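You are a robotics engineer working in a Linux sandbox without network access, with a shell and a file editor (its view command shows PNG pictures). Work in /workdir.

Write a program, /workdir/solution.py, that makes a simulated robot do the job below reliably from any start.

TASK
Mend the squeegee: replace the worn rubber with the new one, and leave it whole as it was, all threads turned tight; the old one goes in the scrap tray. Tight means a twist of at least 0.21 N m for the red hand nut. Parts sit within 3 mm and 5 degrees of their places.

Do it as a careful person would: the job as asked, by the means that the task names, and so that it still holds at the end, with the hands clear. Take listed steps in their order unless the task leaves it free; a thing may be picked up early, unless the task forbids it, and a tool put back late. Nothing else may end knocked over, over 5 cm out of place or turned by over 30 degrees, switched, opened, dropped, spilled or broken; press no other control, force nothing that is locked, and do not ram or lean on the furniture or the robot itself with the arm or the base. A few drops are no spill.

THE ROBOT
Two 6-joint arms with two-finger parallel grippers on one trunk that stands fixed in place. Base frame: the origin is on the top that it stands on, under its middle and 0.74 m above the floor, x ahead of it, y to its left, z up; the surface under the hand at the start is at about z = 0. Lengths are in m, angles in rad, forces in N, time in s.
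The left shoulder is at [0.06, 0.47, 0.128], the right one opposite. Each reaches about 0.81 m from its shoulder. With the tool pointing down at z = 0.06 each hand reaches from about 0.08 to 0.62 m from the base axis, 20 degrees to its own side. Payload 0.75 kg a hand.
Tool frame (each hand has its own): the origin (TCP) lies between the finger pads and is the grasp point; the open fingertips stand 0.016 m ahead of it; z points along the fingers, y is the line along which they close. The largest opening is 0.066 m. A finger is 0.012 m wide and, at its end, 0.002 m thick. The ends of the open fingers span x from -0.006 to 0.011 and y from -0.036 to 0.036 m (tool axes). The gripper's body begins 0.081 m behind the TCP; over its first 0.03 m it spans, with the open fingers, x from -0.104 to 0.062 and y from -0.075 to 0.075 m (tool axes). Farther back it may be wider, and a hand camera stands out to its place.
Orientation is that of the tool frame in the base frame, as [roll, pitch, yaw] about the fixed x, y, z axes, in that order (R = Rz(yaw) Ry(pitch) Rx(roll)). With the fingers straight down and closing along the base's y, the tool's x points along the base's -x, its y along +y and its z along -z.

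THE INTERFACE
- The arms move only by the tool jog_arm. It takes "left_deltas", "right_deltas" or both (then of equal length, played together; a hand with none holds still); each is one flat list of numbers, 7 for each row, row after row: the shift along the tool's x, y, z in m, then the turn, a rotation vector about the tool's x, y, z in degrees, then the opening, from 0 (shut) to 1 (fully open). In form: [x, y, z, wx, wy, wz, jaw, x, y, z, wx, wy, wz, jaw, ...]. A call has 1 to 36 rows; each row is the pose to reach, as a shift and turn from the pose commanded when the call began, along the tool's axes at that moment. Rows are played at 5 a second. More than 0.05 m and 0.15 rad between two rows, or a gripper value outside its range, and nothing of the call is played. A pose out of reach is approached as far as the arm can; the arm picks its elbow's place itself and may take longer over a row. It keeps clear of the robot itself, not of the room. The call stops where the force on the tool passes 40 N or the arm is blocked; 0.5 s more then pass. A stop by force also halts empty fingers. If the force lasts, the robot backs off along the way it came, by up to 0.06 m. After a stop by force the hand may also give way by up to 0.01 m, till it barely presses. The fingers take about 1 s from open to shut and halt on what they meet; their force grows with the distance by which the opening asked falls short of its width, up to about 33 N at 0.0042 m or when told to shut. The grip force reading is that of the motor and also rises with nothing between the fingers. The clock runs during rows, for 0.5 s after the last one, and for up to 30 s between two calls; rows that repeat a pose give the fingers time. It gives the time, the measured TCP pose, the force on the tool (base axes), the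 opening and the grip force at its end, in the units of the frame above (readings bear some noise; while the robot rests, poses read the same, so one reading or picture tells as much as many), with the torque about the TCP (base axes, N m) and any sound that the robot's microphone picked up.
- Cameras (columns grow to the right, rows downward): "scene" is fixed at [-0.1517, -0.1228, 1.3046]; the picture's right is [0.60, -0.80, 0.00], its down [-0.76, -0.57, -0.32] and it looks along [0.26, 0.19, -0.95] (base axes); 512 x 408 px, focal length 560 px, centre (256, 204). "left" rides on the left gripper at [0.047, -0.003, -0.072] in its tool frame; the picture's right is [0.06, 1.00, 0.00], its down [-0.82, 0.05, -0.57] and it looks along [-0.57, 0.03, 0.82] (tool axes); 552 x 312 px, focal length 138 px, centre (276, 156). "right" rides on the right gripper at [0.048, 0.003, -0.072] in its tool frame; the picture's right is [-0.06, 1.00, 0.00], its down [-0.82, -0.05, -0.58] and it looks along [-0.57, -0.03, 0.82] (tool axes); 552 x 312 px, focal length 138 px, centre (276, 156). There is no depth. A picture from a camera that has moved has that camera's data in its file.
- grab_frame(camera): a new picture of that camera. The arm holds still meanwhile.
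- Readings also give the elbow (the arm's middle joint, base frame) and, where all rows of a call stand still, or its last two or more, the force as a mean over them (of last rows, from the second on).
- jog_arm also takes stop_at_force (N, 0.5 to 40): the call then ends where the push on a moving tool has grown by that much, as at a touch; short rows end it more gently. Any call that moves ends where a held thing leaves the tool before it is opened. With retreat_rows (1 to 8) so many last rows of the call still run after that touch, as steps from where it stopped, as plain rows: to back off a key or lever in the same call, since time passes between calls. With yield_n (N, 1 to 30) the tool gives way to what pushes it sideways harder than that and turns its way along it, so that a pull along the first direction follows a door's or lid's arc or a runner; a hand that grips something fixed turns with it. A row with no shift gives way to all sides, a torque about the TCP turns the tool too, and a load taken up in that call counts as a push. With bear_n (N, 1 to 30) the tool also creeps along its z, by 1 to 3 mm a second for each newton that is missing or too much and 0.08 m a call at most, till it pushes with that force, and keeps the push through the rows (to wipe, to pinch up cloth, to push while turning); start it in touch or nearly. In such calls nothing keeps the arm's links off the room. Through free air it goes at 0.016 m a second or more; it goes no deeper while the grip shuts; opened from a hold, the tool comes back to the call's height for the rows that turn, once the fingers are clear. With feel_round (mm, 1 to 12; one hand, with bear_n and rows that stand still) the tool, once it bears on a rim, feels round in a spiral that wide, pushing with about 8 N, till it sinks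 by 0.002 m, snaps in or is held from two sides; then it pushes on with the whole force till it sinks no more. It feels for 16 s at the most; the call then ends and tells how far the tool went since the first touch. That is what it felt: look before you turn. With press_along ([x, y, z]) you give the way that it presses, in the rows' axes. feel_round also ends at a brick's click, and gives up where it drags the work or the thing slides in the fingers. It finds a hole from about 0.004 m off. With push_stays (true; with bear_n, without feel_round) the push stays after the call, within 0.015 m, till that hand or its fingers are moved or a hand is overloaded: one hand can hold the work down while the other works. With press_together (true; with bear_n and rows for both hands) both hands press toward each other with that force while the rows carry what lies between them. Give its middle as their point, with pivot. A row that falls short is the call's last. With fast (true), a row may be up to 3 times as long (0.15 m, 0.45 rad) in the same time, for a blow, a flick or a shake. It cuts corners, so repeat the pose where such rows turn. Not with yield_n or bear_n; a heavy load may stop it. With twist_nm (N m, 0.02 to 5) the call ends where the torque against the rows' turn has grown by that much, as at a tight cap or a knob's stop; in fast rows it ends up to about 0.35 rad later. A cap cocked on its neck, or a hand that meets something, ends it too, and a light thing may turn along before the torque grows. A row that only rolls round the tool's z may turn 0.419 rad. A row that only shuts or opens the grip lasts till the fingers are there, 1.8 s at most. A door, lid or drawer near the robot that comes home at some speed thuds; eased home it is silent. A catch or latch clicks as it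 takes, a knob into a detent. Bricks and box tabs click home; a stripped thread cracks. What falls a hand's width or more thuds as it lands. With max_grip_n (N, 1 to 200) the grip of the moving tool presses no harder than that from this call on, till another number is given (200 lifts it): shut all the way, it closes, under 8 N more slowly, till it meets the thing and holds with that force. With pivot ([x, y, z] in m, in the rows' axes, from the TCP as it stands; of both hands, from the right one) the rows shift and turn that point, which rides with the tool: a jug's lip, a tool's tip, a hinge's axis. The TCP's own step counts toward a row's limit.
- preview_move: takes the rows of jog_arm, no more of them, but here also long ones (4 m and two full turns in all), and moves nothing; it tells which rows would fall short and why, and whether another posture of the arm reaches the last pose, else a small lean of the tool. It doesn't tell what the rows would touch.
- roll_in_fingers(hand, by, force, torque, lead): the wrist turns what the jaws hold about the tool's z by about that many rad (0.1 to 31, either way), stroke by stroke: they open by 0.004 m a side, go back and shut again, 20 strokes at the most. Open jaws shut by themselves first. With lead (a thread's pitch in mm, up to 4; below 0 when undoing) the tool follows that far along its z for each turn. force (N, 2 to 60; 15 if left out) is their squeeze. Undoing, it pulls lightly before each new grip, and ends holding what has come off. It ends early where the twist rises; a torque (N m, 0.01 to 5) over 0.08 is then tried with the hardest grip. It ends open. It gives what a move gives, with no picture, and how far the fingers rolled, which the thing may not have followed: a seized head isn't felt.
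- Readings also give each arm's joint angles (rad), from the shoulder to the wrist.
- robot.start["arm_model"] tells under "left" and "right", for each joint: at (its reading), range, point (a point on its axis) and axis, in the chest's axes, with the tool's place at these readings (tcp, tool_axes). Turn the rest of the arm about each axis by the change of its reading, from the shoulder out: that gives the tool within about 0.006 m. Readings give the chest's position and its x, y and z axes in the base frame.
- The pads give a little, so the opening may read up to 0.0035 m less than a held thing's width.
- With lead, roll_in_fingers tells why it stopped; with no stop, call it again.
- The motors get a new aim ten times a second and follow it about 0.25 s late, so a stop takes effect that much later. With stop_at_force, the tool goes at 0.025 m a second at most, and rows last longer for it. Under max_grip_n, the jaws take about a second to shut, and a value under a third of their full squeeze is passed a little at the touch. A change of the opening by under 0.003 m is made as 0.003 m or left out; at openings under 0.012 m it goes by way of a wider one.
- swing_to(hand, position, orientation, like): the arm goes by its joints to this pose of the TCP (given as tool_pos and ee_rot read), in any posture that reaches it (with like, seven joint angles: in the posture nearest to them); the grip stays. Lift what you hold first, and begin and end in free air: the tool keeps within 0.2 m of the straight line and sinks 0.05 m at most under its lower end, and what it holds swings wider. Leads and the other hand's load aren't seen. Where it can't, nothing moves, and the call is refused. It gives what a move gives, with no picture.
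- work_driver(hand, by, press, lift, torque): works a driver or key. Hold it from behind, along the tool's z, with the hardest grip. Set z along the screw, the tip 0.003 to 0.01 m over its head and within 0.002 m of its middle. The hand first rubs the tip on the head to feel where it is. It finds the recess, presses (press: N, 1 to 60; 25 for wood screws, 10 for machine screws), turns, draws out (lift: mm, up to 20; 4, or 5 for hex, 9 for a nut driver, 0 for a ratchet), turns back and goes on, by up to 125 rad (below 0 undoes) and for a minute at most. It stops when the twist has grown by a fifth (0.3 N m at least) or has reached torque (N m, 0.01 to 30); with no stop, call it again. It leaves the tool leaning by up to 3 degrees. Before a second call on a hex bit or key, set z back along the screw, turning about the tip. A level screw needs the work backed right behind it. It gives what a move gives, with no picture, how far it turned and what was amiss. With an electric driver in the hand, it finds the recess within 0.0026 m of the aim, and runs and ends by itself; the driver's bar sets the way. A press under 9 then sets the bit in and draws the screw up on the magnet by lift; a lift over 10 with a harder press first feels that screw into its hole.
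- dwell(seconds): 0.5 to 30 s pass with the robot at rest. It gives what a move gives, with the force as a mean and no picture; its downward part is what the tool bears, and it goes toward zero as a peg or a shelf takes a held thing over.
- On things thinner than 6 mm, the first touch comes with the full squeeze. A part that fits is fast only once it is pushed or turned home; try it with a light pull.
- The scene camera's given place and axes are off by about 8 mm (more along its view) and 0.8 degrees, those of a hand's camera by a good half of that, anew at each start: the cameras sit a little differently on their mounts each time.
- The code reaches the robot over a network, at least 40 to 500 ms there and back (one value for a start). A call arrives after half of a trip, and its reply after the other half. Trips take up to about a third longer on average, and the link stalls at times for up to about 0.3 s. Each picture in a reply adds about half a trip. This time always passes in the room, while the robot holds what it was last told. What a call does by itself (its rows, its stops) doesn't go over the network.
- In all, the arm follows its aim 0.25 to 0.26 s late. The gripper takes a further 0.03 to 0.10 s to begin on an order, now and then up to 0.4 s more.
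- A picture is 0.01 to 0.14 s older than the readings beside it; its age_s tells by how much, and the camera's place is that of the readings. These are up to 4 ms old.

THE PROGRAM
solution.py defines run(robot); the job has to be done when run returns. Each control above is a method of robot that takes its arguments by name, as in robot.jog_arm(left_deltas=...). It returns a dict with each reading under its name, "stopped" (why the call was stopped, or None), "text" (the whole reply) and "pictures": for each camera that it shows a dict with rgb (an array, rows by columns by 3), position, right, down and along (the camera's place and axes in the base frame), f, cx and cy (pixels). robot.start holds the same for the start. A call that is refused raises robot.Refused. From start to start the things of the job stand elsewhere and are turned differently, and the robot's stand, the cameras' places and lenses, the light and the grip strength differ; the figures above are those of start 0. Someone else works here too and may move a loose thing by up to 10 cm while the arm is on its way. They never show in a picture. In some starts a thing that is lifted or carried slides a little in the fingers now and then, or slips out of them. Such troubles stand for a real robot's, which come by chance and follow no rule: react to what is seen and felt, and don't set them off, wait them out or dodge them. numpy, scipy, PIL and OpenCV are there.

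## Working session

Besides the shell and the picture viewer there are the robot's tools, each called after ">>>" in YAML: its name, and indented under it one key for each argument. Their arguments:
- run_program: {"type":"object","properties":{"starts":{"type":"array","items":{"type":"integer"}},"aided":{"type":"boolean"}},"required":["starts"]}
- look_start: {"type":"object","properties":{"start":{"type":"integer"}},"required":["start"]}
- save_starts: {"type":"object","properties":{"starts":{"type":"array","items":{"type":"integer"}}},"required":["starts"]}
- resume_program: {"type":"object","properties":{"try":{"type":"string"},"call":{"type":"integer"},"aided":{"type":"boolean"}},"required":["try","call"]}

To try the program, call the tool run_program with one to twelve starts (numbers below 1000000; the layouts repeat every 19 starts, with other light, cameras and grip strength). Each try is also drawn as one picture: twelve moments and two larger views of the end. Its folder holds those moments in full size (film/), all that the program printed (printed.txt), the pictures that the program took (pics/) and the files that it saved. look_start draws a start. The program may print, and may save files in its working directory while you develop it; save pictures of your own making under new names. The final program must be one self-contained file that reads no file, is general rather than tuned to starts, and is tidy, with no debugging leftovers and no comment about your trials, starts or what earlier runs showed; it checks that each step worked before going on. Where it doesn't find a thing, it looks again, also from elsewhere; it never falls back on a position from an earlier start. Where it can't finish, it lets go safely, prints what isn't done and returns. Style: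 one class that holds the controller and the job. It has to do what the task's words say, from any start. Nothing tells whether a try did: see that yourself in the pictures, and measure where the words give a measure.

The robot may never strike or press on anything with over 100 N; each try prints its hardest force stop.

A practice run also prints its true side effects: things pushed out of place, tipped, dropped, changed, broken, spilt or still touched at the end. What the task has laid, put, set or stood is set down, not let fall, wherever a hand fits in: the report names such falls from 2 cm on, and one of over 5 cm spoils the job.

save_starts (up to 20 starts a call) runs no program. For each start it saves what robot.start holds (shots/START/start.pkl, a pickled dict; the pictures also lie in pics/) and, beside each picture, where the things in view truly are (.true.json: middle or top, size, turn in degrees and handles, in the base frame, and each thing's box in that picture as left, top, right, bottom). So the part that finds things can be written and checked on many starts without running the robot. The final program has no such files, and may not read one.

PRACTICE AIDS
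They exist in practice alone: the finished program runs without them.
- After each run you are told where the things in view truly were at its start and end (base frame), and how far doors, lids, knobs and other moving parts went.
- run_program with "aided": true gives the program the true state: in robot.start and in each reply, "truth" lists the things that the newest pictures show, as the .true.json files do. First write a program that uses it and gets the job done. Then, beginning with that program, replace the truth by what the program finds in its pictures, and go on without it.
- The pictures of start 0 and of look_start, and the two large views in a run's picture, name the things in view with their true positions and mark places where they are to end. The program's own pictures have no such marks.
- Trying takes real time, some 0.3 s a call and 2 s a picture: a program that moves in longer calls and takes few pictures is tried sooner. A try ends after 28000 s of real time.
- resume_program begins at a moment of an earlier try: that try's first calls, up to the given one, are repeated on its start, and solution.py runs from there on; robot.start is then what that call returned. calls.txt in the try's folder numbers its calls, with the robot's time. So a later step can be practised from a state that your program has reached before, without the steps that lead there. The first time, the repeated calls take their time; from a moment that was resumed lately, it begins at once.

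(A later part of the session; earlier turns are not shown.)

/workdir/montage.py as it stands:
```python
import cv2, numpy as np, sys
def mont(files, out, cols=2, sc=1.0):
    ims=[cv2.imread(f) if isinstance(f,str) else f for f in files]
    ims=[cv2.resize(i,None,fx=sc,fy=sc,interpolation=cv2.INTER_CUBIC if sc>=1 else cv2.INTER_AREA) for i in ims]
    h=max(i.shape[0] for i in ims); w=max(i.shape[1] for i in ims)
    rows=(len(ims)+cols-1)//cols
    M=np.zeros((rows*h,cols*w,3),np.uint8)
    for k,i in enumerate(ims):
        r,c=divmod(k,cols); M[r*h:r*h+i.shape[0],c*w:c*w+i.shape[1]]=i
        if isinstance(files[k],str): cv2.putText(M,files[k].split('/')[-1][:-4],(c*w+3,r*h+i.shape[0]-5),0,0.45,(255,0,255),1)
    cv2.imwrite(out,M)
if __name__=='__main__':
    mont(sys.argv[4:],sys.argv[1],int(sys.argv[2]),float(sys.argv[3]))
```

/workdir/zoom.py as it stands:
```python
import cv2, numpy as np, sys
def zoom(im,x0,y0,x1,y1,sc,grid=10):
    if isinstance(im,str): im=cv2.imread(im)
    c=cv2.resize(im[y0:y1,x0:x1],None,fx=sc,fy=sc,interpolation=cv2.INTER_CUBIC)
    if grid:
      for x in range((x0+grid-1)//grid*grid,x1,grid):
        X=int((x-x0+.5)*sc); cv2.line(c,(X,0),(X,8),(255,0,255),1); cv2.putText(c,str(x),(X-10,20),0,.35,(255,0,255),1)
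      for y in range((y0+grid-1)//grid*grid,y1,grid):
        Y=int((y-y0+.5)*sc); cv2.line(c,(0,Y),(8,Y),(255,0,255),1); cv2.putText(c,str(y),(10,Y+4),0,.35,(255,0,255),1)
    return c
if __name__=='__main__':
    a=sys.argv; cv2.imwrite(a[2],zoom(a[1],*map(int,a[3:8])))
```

>>> run_program:
  starts: [0,1,2,3,4,5,6,7]
  aided: true

```text
start 0: the program ran to its end; ended at 72 s after 49 calls; force stops 0; side effects: none; picture: runs/004_start0/film.png
truly, at the start (base frame, m): new rubber middle [0.221, -0.138, 0.005], turned -168.0 degrees; clamp bar middle [0.23, 0.1, 0.035], turned -90.0 degrees; red hand nut middle [0.23, 0.155, 0.049], turned -90.0 degrees; red hand nut middle [0.23, 0.045, 0.049], turned -90.0 degrees; worn rubber middle [0.218, 0.1, 0.025], turned -90.0 degrees; scrap tray top [0.238, 0.424, 0.004], turned -93.0 degrees; squeegee handle middle [0.26, 0.1, 0.032], turned -90.0 degrees; scrap tray middle [0.238, 0.424, 0.015], turned -93.0 degrees; leaflet middle [0.571, 0.057, 0.133], turned -86.0 degrees
truly, at the end (base frame, m): new rubber middle [0.221, -0.138, 0.005], turned -168.0 degrees; clamp bar middle [0.23, 0.1, 0.035], turned -90.0 degrees; red hand nut middle [0.23, 0.155, 0.049], turned -90.0 degrees; red hand nut middle [0.23, 0.045, 0.049], turned -90.0 degrees; worn rubber middle [0.218, 0.1, 0.025], turned -90.0 degrees; scrap tray top [0.238, 0.424, 0.004], turned -93.0 degrees; scrap tray middle [0.238, 0.424, 0.015], turned -93.0 degrees; squeegee handle middle [0.26, 0.1, 0.032], turned -90.0 degrees; yellow ink tub middle [0.65, -0.49, 0.04], turned -110.0 degrees; blue ink tub middle [0.68, -0.36, 0.04], turned -78.0 degrees

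start 1: the program ran to its end; ended at 74 s after 49 calls; force stops 0; side effects: none; picture: runs/004_start1/film.png
truly, at the start (base frame, m): new rubber middle [0.157, -0.292, 0.005], turned -34.0 degrees; clamp bar middle [0.23, -0.05, 0.035], turned -90.0 degrees; red hand nut middle [0.23, 0.005, 0.049], turned -90.0 degrees; red hand nut middle [0.23, -0.105, 0.049], turned -90.0 degrees; worn rubber middle [0.218, -0.05, 0.025], turned -90.0 degrees; scrap tray top [0.243, 0.225, 0.004], turned -84.0 degrees; squeegee handle middle [0.26, -0.05, 0.032], turned -90.0 degrees; leaflet middle [0.508, -0.135, 0.133], turned -100.0 degrees; scrap tray middle [0.243, 0.225, 0.015], turned -84.0 degrees; blue ink tub middle [0.68, -0.51, 0.04], turned -78.0 degrees
truly, at the end (base frame, m): new rubber middle [0.157, -0.292, 0.005], turned -34.0 degrees; clamp bar middle [0.23, -0.05, 0.035], turned -90.0 degrees; red hand nut middle [0.23, 0.005, 0.049], turned -90.0 degrees; red hand nut middle [0.23, -0.105, 0.049], turned -90.0 degrees; worn rubber middle [0.218, -0.05, 0.025], turned -90.0 degrees; scrap tray top [0.243, 0.225, 0.004], turned -84.0 degrees; scrap tray middle [0.243, 0.225, 0.015], turned -84.0 degrees; leaflet middle [0.508, -0.135, 0.133], turned -100.0 degrees; squeegee handle middle [0.26, -0.05, 0.032], turned -90.0 degrees

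start 2: the program ran to its end; ended at 71 s after 49 calls; force stops 0; side effects: none; picture: runs/004_start2/film.png
truly, at the start (base frame, m): new rubber middle [0.106, -0.129, 0.005], turned -21.0 degrees; clamp bar middle [0.28, 0.1, 0.035], turned -90.0 degrees; red hand nut middle [0.28, 0.155, 0.049], turned -90.0 degrees; red hand nut middle [0.28, 0.045, 0.049], turned -90.0 degrees; worn rubber middle [0.268, 0.1, 0.025], turned -90.0 degrees; scrap tray top [0.299, 0.376, 0.004], turned -89.0 degrees; scrap tray middle [0.299, 0.376, 0.015], turned -89.0 degrees; yellow ink tub middle [0.7, -0.49, 0.04], turned -110.0 degrees; squeegee handle middle [0.31, 0.1, 0.032], turned -90.0 degrees; blue ink tub middle [0.73, -0.36, 0.04], turned -78.0 degrees
truly, at the end (base frame, m): new rubber middle [0.106, -0.129, 0.005], turned -21.0 degrees; clamp bar middle [0.28, 0.1, 0.035], turned -90.0 degrees; red hand nut middle [0.28, 0.155, 0.049], turned -90.0 degrees; red hand nut middle [0.28, 0.045, 0.049], turned -90.0 degrees; worn rubber middle [0.268, 0.1, 0.025], turned -90.0 degrees; scrap tray top [0.299, 0.376, 0.004], turned -89.0 degrees; scrap tray middle [0.299, 0.376, 0.015], turned -89.0 degrees; squeegee handle middle [0.31, 0.1, 0.032], turned -90.0 degrees

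start 3: the program ran to its end; ended at 60 s after 49 calls; force stops 0; side effects: none; picture: runs/004_start3/film.png
truly, at the start (base frame, m): new rubber middle [0.13, -0.181, 0.005], turned 111.0 degrees; clamp bar middle [0.23, -0.05, 0.035], turned -90.0 degrees; red hand nut middle [0.23, 0.005, 0.049], turned -90.0 degrees; red hand nut middle [0.23, -0.105, 0.049], turned -90.0 degrees; worn rubber middle [0.218, -0.05, 0.025], turned -90.0 degrees; scrap tray top [0.212, 0.279, 0.004], turned -104.0 degrees; squeegee handle middle [0.26, -0.05, 0.032], turned -90.0 degrees; leaflet middle [0.532, -0.008, 0.133], turned -87.0 degrees; scrap tray middle [0.212, 0.279, 0.015], turned -104.0 degrees
truly, at the end (base frame, m): new rubber middle [0.13, -0.181, 0.005], turned 111.0 degrees; clamp bar middle [0.23, -0.05, 0.035], turned -90.0 degrees; red hand nut middle [0.23, 0.005, 0.049], turned -90.0 degrees; red hand nut middle [0.23, -0.105, 0.049], turned -90.0 degrees; worn rubber middle [0.218, -0.05, 0.025], turned -90.0 degrees; scrap tray top [0.212, 0.279, 0.004], turned -104.0 degrees; scrap tray middle [0.212, 0.279, 0.015], turned -104.0 degrees; squeegee handle middle [0.26, -0.05, 0.032], turned -90.0 degrees

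start 4: the program ran to its end; ended at 62 s after 49 calls; force stops 0; side effects: none; picture: runs/004_start4/film.png
truly, at the start (base frame, m): new rubber middle [0.144, -0.197, 0.005], turned 130.0 degrees; clamp bar middle [0.28, 0.0, 0.035], turned -90.0 degrees; red hand nut middle [0.28, 0.055, 0.049], turned -90.0 degrees; red hand nut middle [0.28, -0.055, 0.049], turned -90.0 degrees; worn rubber middle [0.268, 0.0, 0.025], turned -90.0 degrees; scrap tray top [0.313, 0.307, 0.004], turned -65.0 degrees; squeegee handle middle [0.31, 0.0, 0.032], turned -90.0 degrees; scrap tray middle [0.313, 0.307, 0.015], turned -65.0 degrees; leaflet middle [0.613, 0.049, 0.133], turned -99.0 degrees
truly, at the end (base frame, m): new rubber middle [0.144, -0.197, 0.005], turned 130.0 degrees; clamp bar middle [0.28, 0.0, 0.035], turned -90.0 degrees; red hand nut middle [0.28, 0.055, 0.049], turned -90.0 degrees; red hand nut middle [0.28, -0.055, 0.049], turned -90.0 degrees; worn rubber middle [0.268, 0.0, 0.025], turned -90.0 degrees; scrap tray top [0.313, 0.307, 0.004], turned -65.0 degrees; scrap tray middle [0.313, 0.307, 0.015], turned -65.0 degrees

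start 5: the program ran to its end; ended at 70 s after 49 calls; force stops 0; side effects: none; picture: runs/004_start5/film.png
truly, at the start (base frame, m): new rubber middle [0.16, -0.177, 0.005], turned -82.0 degrees; clamp bar middle [0.28, -0.1, 0.035], turned -90.0 degrees; red hand nut middle [0.28, -0.045, 0.049], turned -90.0 degrees; red hand nut middle [0.28, -0.155, 0.049], turned -90.0 degrees; worn rubber middle [0.268, -0.1, 0.025], turned -90.0 degrees; scrap tray top [0.168, 0.184, 0.004], turned -70.0 degrees; squeegee handle middle [0.31, -0.1, 0.032], turned -90.0 degrees; scrap tray middle [0.168, 0.184, 0.015], turned -70.0 degrees; leaflet middle [0.6, -0.079, 0.133], turned -78.0 degrees
truly, at the end (base frame, m): new rubber middle [0.16, -0.177, 0.005], turned -82.0 degrees; clamp bar middle [0.28, -0.1, 0.035], turned -90.0 degrees; red hand nut middle [0.28, -0.045, 0.049], turned -90.0 degrees; red hand nut middle [0.28, -0.155, 0.049], turned -90.0 degrees; worn rubber middle [0.268, -0.1, 0.025], turned -90.0 degrees; scrap tray top [0.168, 0.184, 0.004], turned -70.0 degrees; scrap tray middle [0.168, 0.184, 0.015], turned -70.0 degrees; squeegee handle middle [0.31, -0.1, 0.032], turned -90.0 degrees

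start 6: the program ran to its end; ended at 66 s after 49 calls; force stops 0; side effects: none; picture: runs/004_start6/film.png
truly, at the start (base frame, m): new rubber middle [0.162, -0.225, 0.005], turned -111.0 degrees; clamp bar middle [0.28, 0.1, 0.035], turned -90.0 degrees; red hand nut middle [0.28, 0.155, 0.049], turned -90.0 degrees; red hand nut middle [0.28, 0.045, 0.049], turned -90.0 degrees; worn rubber middle [0.268, 0.1, 0.025], turned -90.0 degrees; scrap tray top [0.285, 0.401, 0.004], turned -81.0 degrees; squeegee handle middle [0.31, 0.1, 0.032], turned -90.0 degrees; leaflet middle [0.55, 0.021, 0.133], turned -79.0 degrees; scrap tray middle [0.285, 0.401, 0.015], turned -81.0 degrees
truly, at the end (base frame, m): new rubber middle [0.162, -0.225, 0.005], turned -111.0 degrees; clamp bar middle [0.28, 0.1, 0.035], turned -90.0 degrees; red hand nut middle [0.28, 0.155, 0.049], turned -90.0 degrees; red hand nut middle [0.28, 0.045, 0.049], turned -90.0 degrees; worn rubber middle [0.268, 0.1, 0.025], turned -90.0 degrees; scrap tray top [0.285, 0.401, 0.004], turned -81.0 degrees; scrap tray middle [0.285, 0.401, 0.015], turned -81.0 degrees; squeegee handle middle [0.31, 0.1, 0.032], turned -90.0 degrees

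start 7: the program ran to its end; ended at 59 s after 49 calls; force stops 0; side effects: none; picture: runs/004_start7/film.png
truly, at the start (base frame, m): new rubber middle [0.174, -0.112, 0.005], turned -84.0 degrees; clamp bar middle [0.28, -0.1, 0.035], turned -90.0 degrees; red hand nut middle [0.28, -0.045, 0.049], turned -90.0 degrees; red hand nut middle [0.28, -0.155, 0.049], turned -90.0 degrees; worn rubber middle [0.268, -0.1, 0.025], turned -90.0 degrees; scrap tray top [0.198, 0.174, 0.004], turned -95.0 degrees; squeegee handle middle [0.31, -0.1, 0.032], turned -90.0 degrees; leaflet middle [0.511, -0.057, 0.133], turned -100.0 degrees; scrap tray middle [0.198, 0.174, 0.015], turned -95.0 degrees
truly, at the end (base frame, m): new rubber middle [0.174, -0.112, 0.005], turned -84.0 degrees; clamp bar middle [0.28, -0.1, 0.035], turned -90.0 degrees; red hand nut middle [0.28, -0.045, 0.049], turned -90.0 degrees; red hand nut middle [0.28, -0.155, 0.049], turned -90.0 degrees; worn rubber middle [0.268, -0.1, 0.025], turned -90.0 degrees; scrap tray top [0.198, 0.174, 0.004], turned -95.0 degrees; scrap tray middle [0.198, 0.174, 0.015], turned -95.0 degrees; squeegee handle middle [0.31, -0.1, 0.032], turned -90.0 degrees; leaflet middle [0.511, -0.057, 0.133], turned -100.0 degrees
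```

```bash
cd /workdir; ls runs; python3 - <<'EOF'
import pickle,glob,cv2
from montage import mont
ims=[]
for d in sorted(glob.glob('runs/0*_start*'))[2:]:
    L=pickle.load(open(d+'/log.pkl','rb'))
    for i in (1,5,14,16): ims.append(L[i]['pic']['rgb'][:,:,::-1].copy())
mont(ims,'tmp/a.png',4,0.85)
EOF
```

```text
002_start0
003_start0
004_start0
004_start1
004_start2
004_start3
004_start4
004_start5
004_start6
004_start7
```

View /workdir/tmp/a.png

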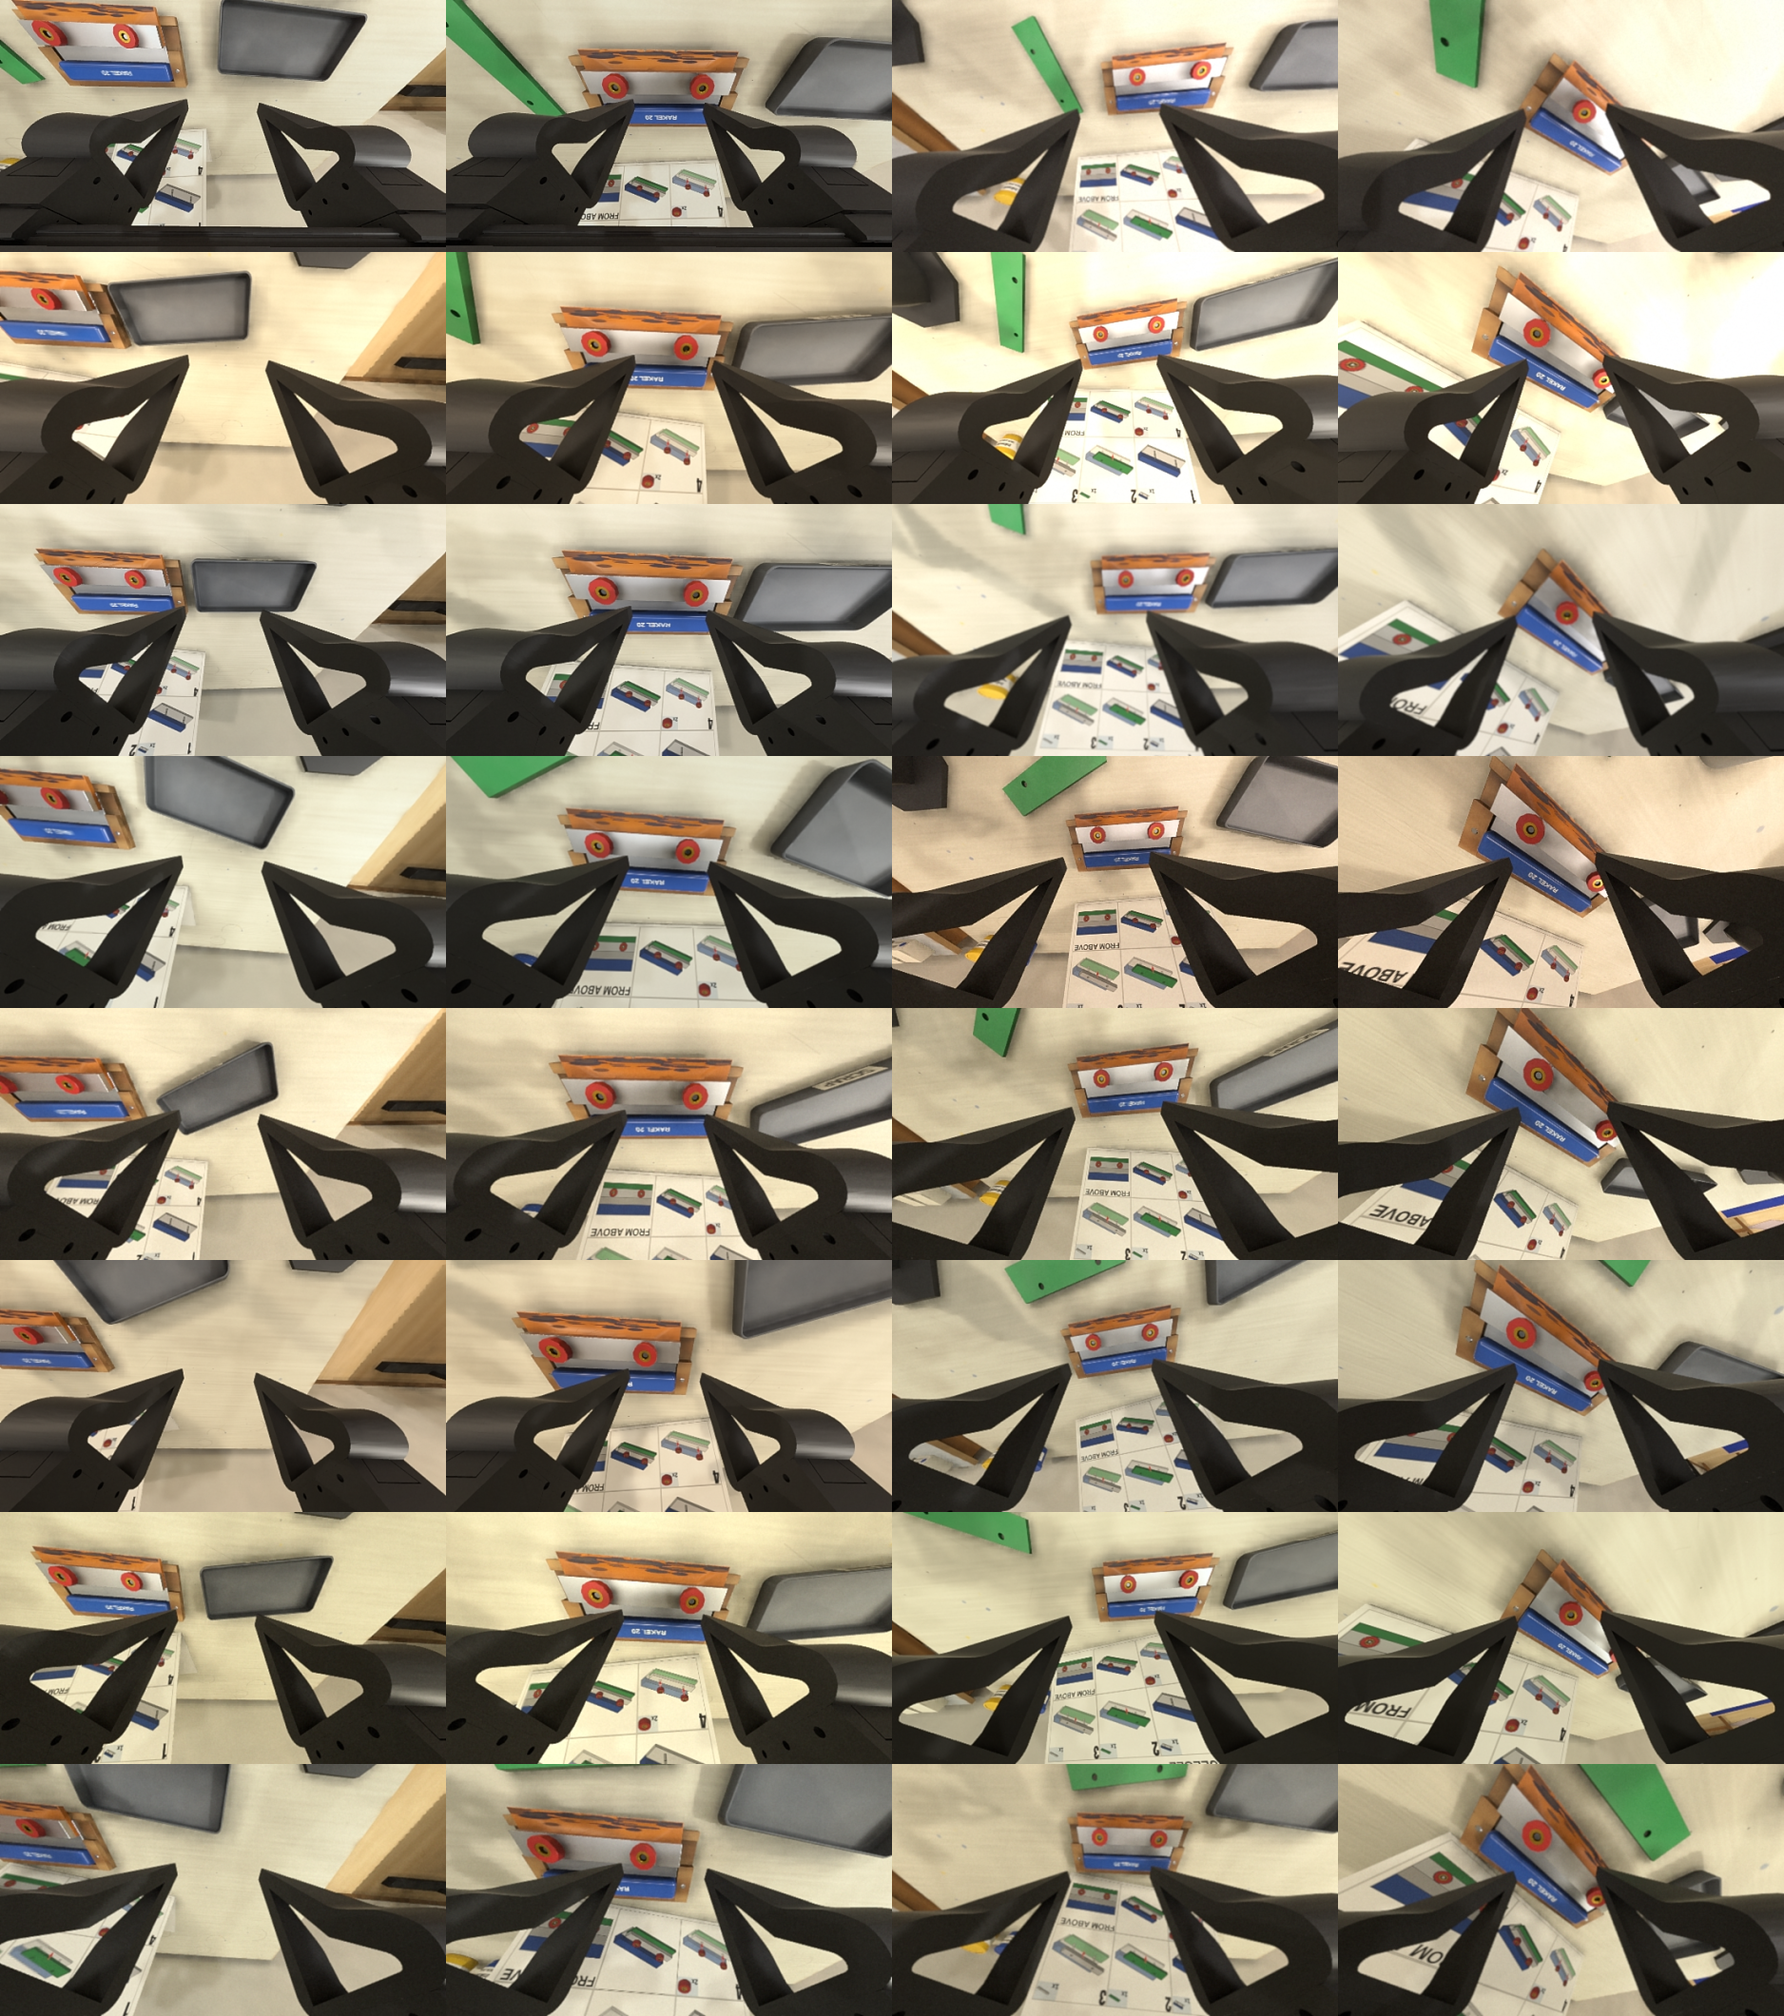

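```bash
cd /workdir; python3 - <<'EOF'
import pickle,glob,cv2,numpy as np
from montage import mont
from zoom import zoom
ims=[]
for d,off in (('runs/004_start5',0),):
    L=pickle.load(open(d+'/log.pkl','rb'))
    for i in (1,2,3):
        im=L[i+off]['pic']['rgb'][:,:,::-1]; im=(255*(im/255.)**0.55).astype(np.uint8)
        print(L[i]['last']['left_width'])
        ims.append(zoom(im,250,110,450,290,3,20))
mont(ims,'tmp/a.png',3,1)
EOF
```

```text
0.0659
0.04
0.013
```

View /workdir/tmp/a.png

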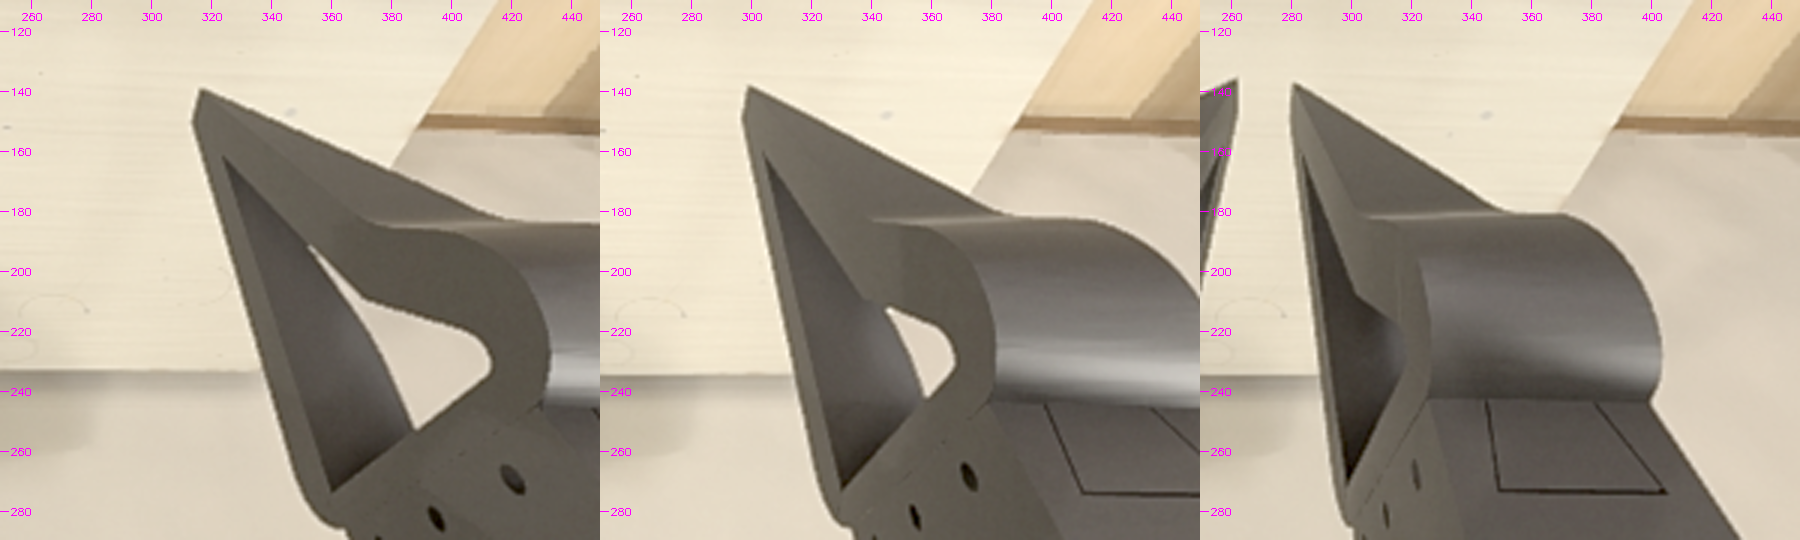

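```bash
cd /workdir; cat > tmp/finger.py <<'EOF'
import sys; sys.path.insert(0,'/workdir')
import pickle,glob,cv2,numpy as np
from scipy.spatial.transform import Rotation as Rot
from scipy.optimize import least_squares
from scipy.ndimage import map_coordinates
np.set_printoptions(suppress=True,linewidth=200,precision=2)
def mount(e):
    h=e['cam']; p=np.array(e['last'][h+'_tool_pos']); R=Rot.from_euler('xyz',e['last'][h+'_ee_rot']).as_matrix()
    P=e['pic']; C=np.array([P['right'],P['down'],P['along']]).T
    return Rot.from_matrix(R.T@C).as_matrix(), R.T@(P['position']-p)
cams=[]
for d in sorted(glob.glob('runs/004_start*')):
    L=pickle.load(open(d+'/log.pkl','rb'))
    for h in ('left','right'):
        E=[e for e in L[:-1] if e['cam']==h]
        M=[mount(e) for e in E]
        R=Rot.from_matrix([m[0] for m in M]).mean().as_matrix(); p=np.mean([m[1] for m in M],0)
        print(d,h,p*1000,np.std([m[1] for m in M],0)*1000,Rot.from_matrix(R).as_rotvec(degrees=True))
        pics=[(np.max([e['pic']['rgb'].mean(2) for e in E if e['last'][h+'_width']>0.06],0),0.0659)]+[(e['pic']['rgb'].mean(2),e['last'][h+'_width']) for e in E if e['last'][h+'_width']<0.06]
        cams.append(dict(R=R,p=p,pics=pics,n=d+h))
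def segs(g):
    a,a2,zt,t,xo,yo,xi,yi,y0,y1=g
    return np.array([[[a,t,zt],[xo,yo,-0.025]],[[a,y0,zt],[a2,y1,zt]],[[a2,y1,zt],[xi,yi,-0.03]]])
TS=[np.linspace(.1,.95,14),np.linspace(.3,.7,3),np.linspace(.12,.9,14)]
def pts(g,w):
    S=segs(g); P=[];T=[];sg=[]
    for s in (1,-1):
        for k in range(3):
            A=(S[k]+[0,w/2,0])*[1,s,1]
            P.append(A[0]+np.outer(TS[k],A[1]-A[0])); T.append(np.tile(A[1]-A[0],(len(TS[k]),1))); sg+= [s*(1 if k==0 else -1)]*len(TS[k])
    return np.vstack(P),np.vstack(T),np.array(sg)
def proj(c,x,P):
    R=c['R']@Rot.from_rotvec(x[3:]).as_matrix(); q=(P-c['p']-x[:3])@R
    return q[:,:2]/q[:,2:]*138.3+[276,156]
def un(c,x,g,w):
    P,T,sg=pts(g,w); u=proj(c,x,P); t=proj(c,x,P+T*1e-3)-u; t/=np.linalg.norm(t,axis=1)[:,None]
    return u,np.c_[t[:,1],-t[:,0]]*sg[:,None]
def samp(im,u): return map_coordinates(im,[u[...,1]-.5,u[...,0]-.5],order=1,mode='nearest')
g=np.array([.006,-.006,.016,.001,.017,.02,-.02,0,0,0])
for c in cams:
    best=None; im=cv2.GaussianBlur(c['pics'][0][0],(0,0),1.5)
    for dx in np.arange(-.014,.0141,.002):
      for dy in np.arange(-.008,.0081,.002):
        for dz in np.arange(-.014,.0141,.002):
            x=np.array([dx,dy,dz,0,0,0]); u,n=un(c,x,g,.0659); s=np.mean(samp(im,u+3*n)-samp(im,u-3*n))
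            if best is None or s>best[0]: best=(s,x)
    c['x']=best[1]
for it,rg in enumerate((8,6,4,3,2,2)):
    for c in cams:
        c['obs']=[]
        for im,w in c['pics']:
            u,n=un(c,c['x'],g,w); s=np.arange(-rg-1,rg+1.01,.25)
            pr=samp(im,u[:,None]+s[None,:,None]*n[:,None]); gr=pr[:,8:]-pr[:,:-8]; s=s[4:-4]
            k=gr.argmax(1); pk=gr.max(1); W=np.clip(gr-0.5*pk[:,None],0,None); o=(W*s).sum(1)/np.maximum(W.sum(1),1e-9)
            c['obs'].append((u+o[:,None]*n,n,(pk>35)*1.0))
    def res(z):
        gg=z[:10]/1000; r=[]
        for i,c in enumerate(cams):
            x=z[10+6*i:16+6*i]/1000
            for (im,w),(m,n,ok) in zip(c['pics'],c['obs']):
                r.append(((proj(c,x,pts(gg,w)[0])-m)*n).sum(1)*ok/.3)
            r.append(x/np.array([.005]*3+[.008]*3))
        r.append([(gg[0]+gg[1])/1e-5,(gg[2]-.016)/1e-5])
        return np.concatenate(r)
    r=least_squares(res,np.r_[g,np.concatenate([c['x'] for c in cams])]*1000,loss='soft_l1',max_nfev=8)
    g=r.x[:10]/1000
    for i,c in enumerate(cams): c['x']=r.x[10+6*i:16+6*i]/1000
    print(it,g*1000,np.median(abs(r.fun))*.3,np.std(r.fun)*.3)
for c in cams: print(c['n'],c['x'][:3]*1000,np.degrees(c['x'][3:]))
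X=np.array([c['x'] for c in cams]); print(X.mean(0)*1000,X.std(0)*1000)
pickle.dump({c['n']:(c['R']@Rot.from_rotvec(c['x'][3:]).as_matrix(),c['p']+c['x'][:3]) for c in cams},open('tmp/mounts.pkl','wb'))
EOF
time python3 tmp/finger.py
```

```text
runs/004_start0 left [ 47.71  -3.21 -72.53] [0.45 0.2  0.15] [-28.11 -26.53  83.58]
runs/004_start0 right [ 47.6    3.18 -71.76] [0.31 0.39 0.1 ] [-26.82 -28.58  90.13]
runs/004_start1 left [ 47.14  -2.94 -72.59] [0.24 0.47 0.11] [-28.05 -26.44  83.59]
runs/004_start1 right [ 47.94   2.88 -71.64] [0.26 0.41 0.18] [-26.84 -28.5   90.16]
runs/004_start2 left [ 47.83  -3.11 -72.45] [0.27 0.26 0.13] [-28.11 -26.44  83.68]
runs/004_start2 right [ 47.22   3.16 -71.63] [0.33 0.3  0.16] [-26.89 -28.54  90.24]
runs/004_start3 left [ 47.16  -3.23 -72.6 ] [0.29 0.44 0.15] [-28.07 -26.42  83.66]
runs/004_start3 right [ 47.86   3.23 -71.6 ] [0.46 0.22 0.16] [-26.92 -28.53  90.25]
runs/004_start4 left [ 47.46  -2.41 -72.75] [0.59 0.23 0.11] [-28.11 -26.46  83.68]
runs/004_start4 right [ 47.49   2.32 -71.58] [0.47 0.21 0.12] [-26.85 -28.57  90.23]
runs/004_start5 left [ 47.45  -3.2  -72.46] [0.42 0.29 0.1 ] [-28.06 -26.43  83.64]
runs/004_start5 right [ 47.64   3.21 -71.51] [0.49 0.15 0.11] [-26.85 -28.48  90.23]
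runs/004_start6 left [ 47.1   -2.59 -72.65] [0.45 0.42 0.16] [-28.09 -26.43  83.63]
runs/004_start6 right [ 47.94   2.54 -71.62] [0.36 0.54 0.1 ] [-26.91 -28.55  90.18]
runs/004_start7 left [ 47.87  -2.83 -72.26] [0.16 0.33 0.23] [-28.1  -26.4   83.55]
runs/004_start7 right [ 47.06   2.9  -71.59] [0.14 0.44 0.13] [-26.9  -28.46  90.12]
0 [  5.85  -5.32  20.33   4.15  14.87  24.71 -24.5    5.26  -1.96   0.76] 0.249929220207637 2.4893769310546117
1 [  5.75  -5.47  21.05   3.53  14.93  23.93 -24.7    5.68  -1.77   0.28] 0.16805100799819397 2.7818687903110866
2 [  5.05  -5.05  22.55   2.49  14.58  23.53 -24.85   5.68  -0.87   0.08] 0.13852285392070363 3.558040450183091
3 [  4.89  -4.89  16.05   2.04  13.18  20.08 -21.71   4.77  -0.12   0.12] 0.08351811899548811 0.18909622997250244
4 [  4.86  -4.86  15.96   2.07  13.15  20.07 -21.8    4.83  -0.01   0.1 ] 0.08090329624902313 0.1439601750854983
5 [  4.84  -4.84  16.02   2.06  13.15  20.07 -21.8    4.83   0.     0.1 ] 0.08147493688748651 0.1432308340556035
runs/004_start0left [-2.34 -0.2  -8.78] [-0.02  0.21  0.56]
runs/004_start0right [-4.78 -4.13  7.05] [0.03 0.09 0.67]
runs/004_start1left [-3.46 -4.14  4.28] [-0.01  0.06 -0.52]
runs/004_start1right [-3.91 -4.12  0.24] [0.33 0.19 0.04]
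runs/004_start2left [-2.91 -1.05 -0.2 ] [-0.35  0.45  0.42]
runs/004_start2right [-0.66  5.35  3.68] [ 0.17  0.23 -0.19]
runs/004_start3left [-6.82  0.72  4.93] [ 0.28  0.1  -0.5 ]
runs/004_start3right [-12.39   5.23   6.61] [0.34 0.03 0.16]
runs/004_start4left [-4.54  1.98  3.8 ] [-0.06  0.22  0.32]
runs/004_start4right [-13.54  -1.77   8.78] [-0.07 -0.06  0.27]
runs/004_start5left [ 4.36  2.73 -1.59] [-0.03  0.4   0.02]
runs/004_start5right [-8.75  2.65  5.46] [-0.17  0.   -0.26]
runs/004_start6left [-6.61  5.18  2.15] [-0.24  0.07 -0.01]
runs/004_start6right [-9.39  2.54  7.89] [-0.37 -0.37  0.14]
runs/004_start7left [-8.28  3.71  7.45] [-0.17  0.06 -0.09]
runs/004_start7right [-5.63  4.82  6.63] [-0.12 -0.36  0.04]
[-5.6   1.22  3.65 -0.52  1.43  1.16] [4.29 3.32 4.36 3.7  3.74 5.72]
real	0m28.065s
user	0m31.345s
sys	0m0.208s
```

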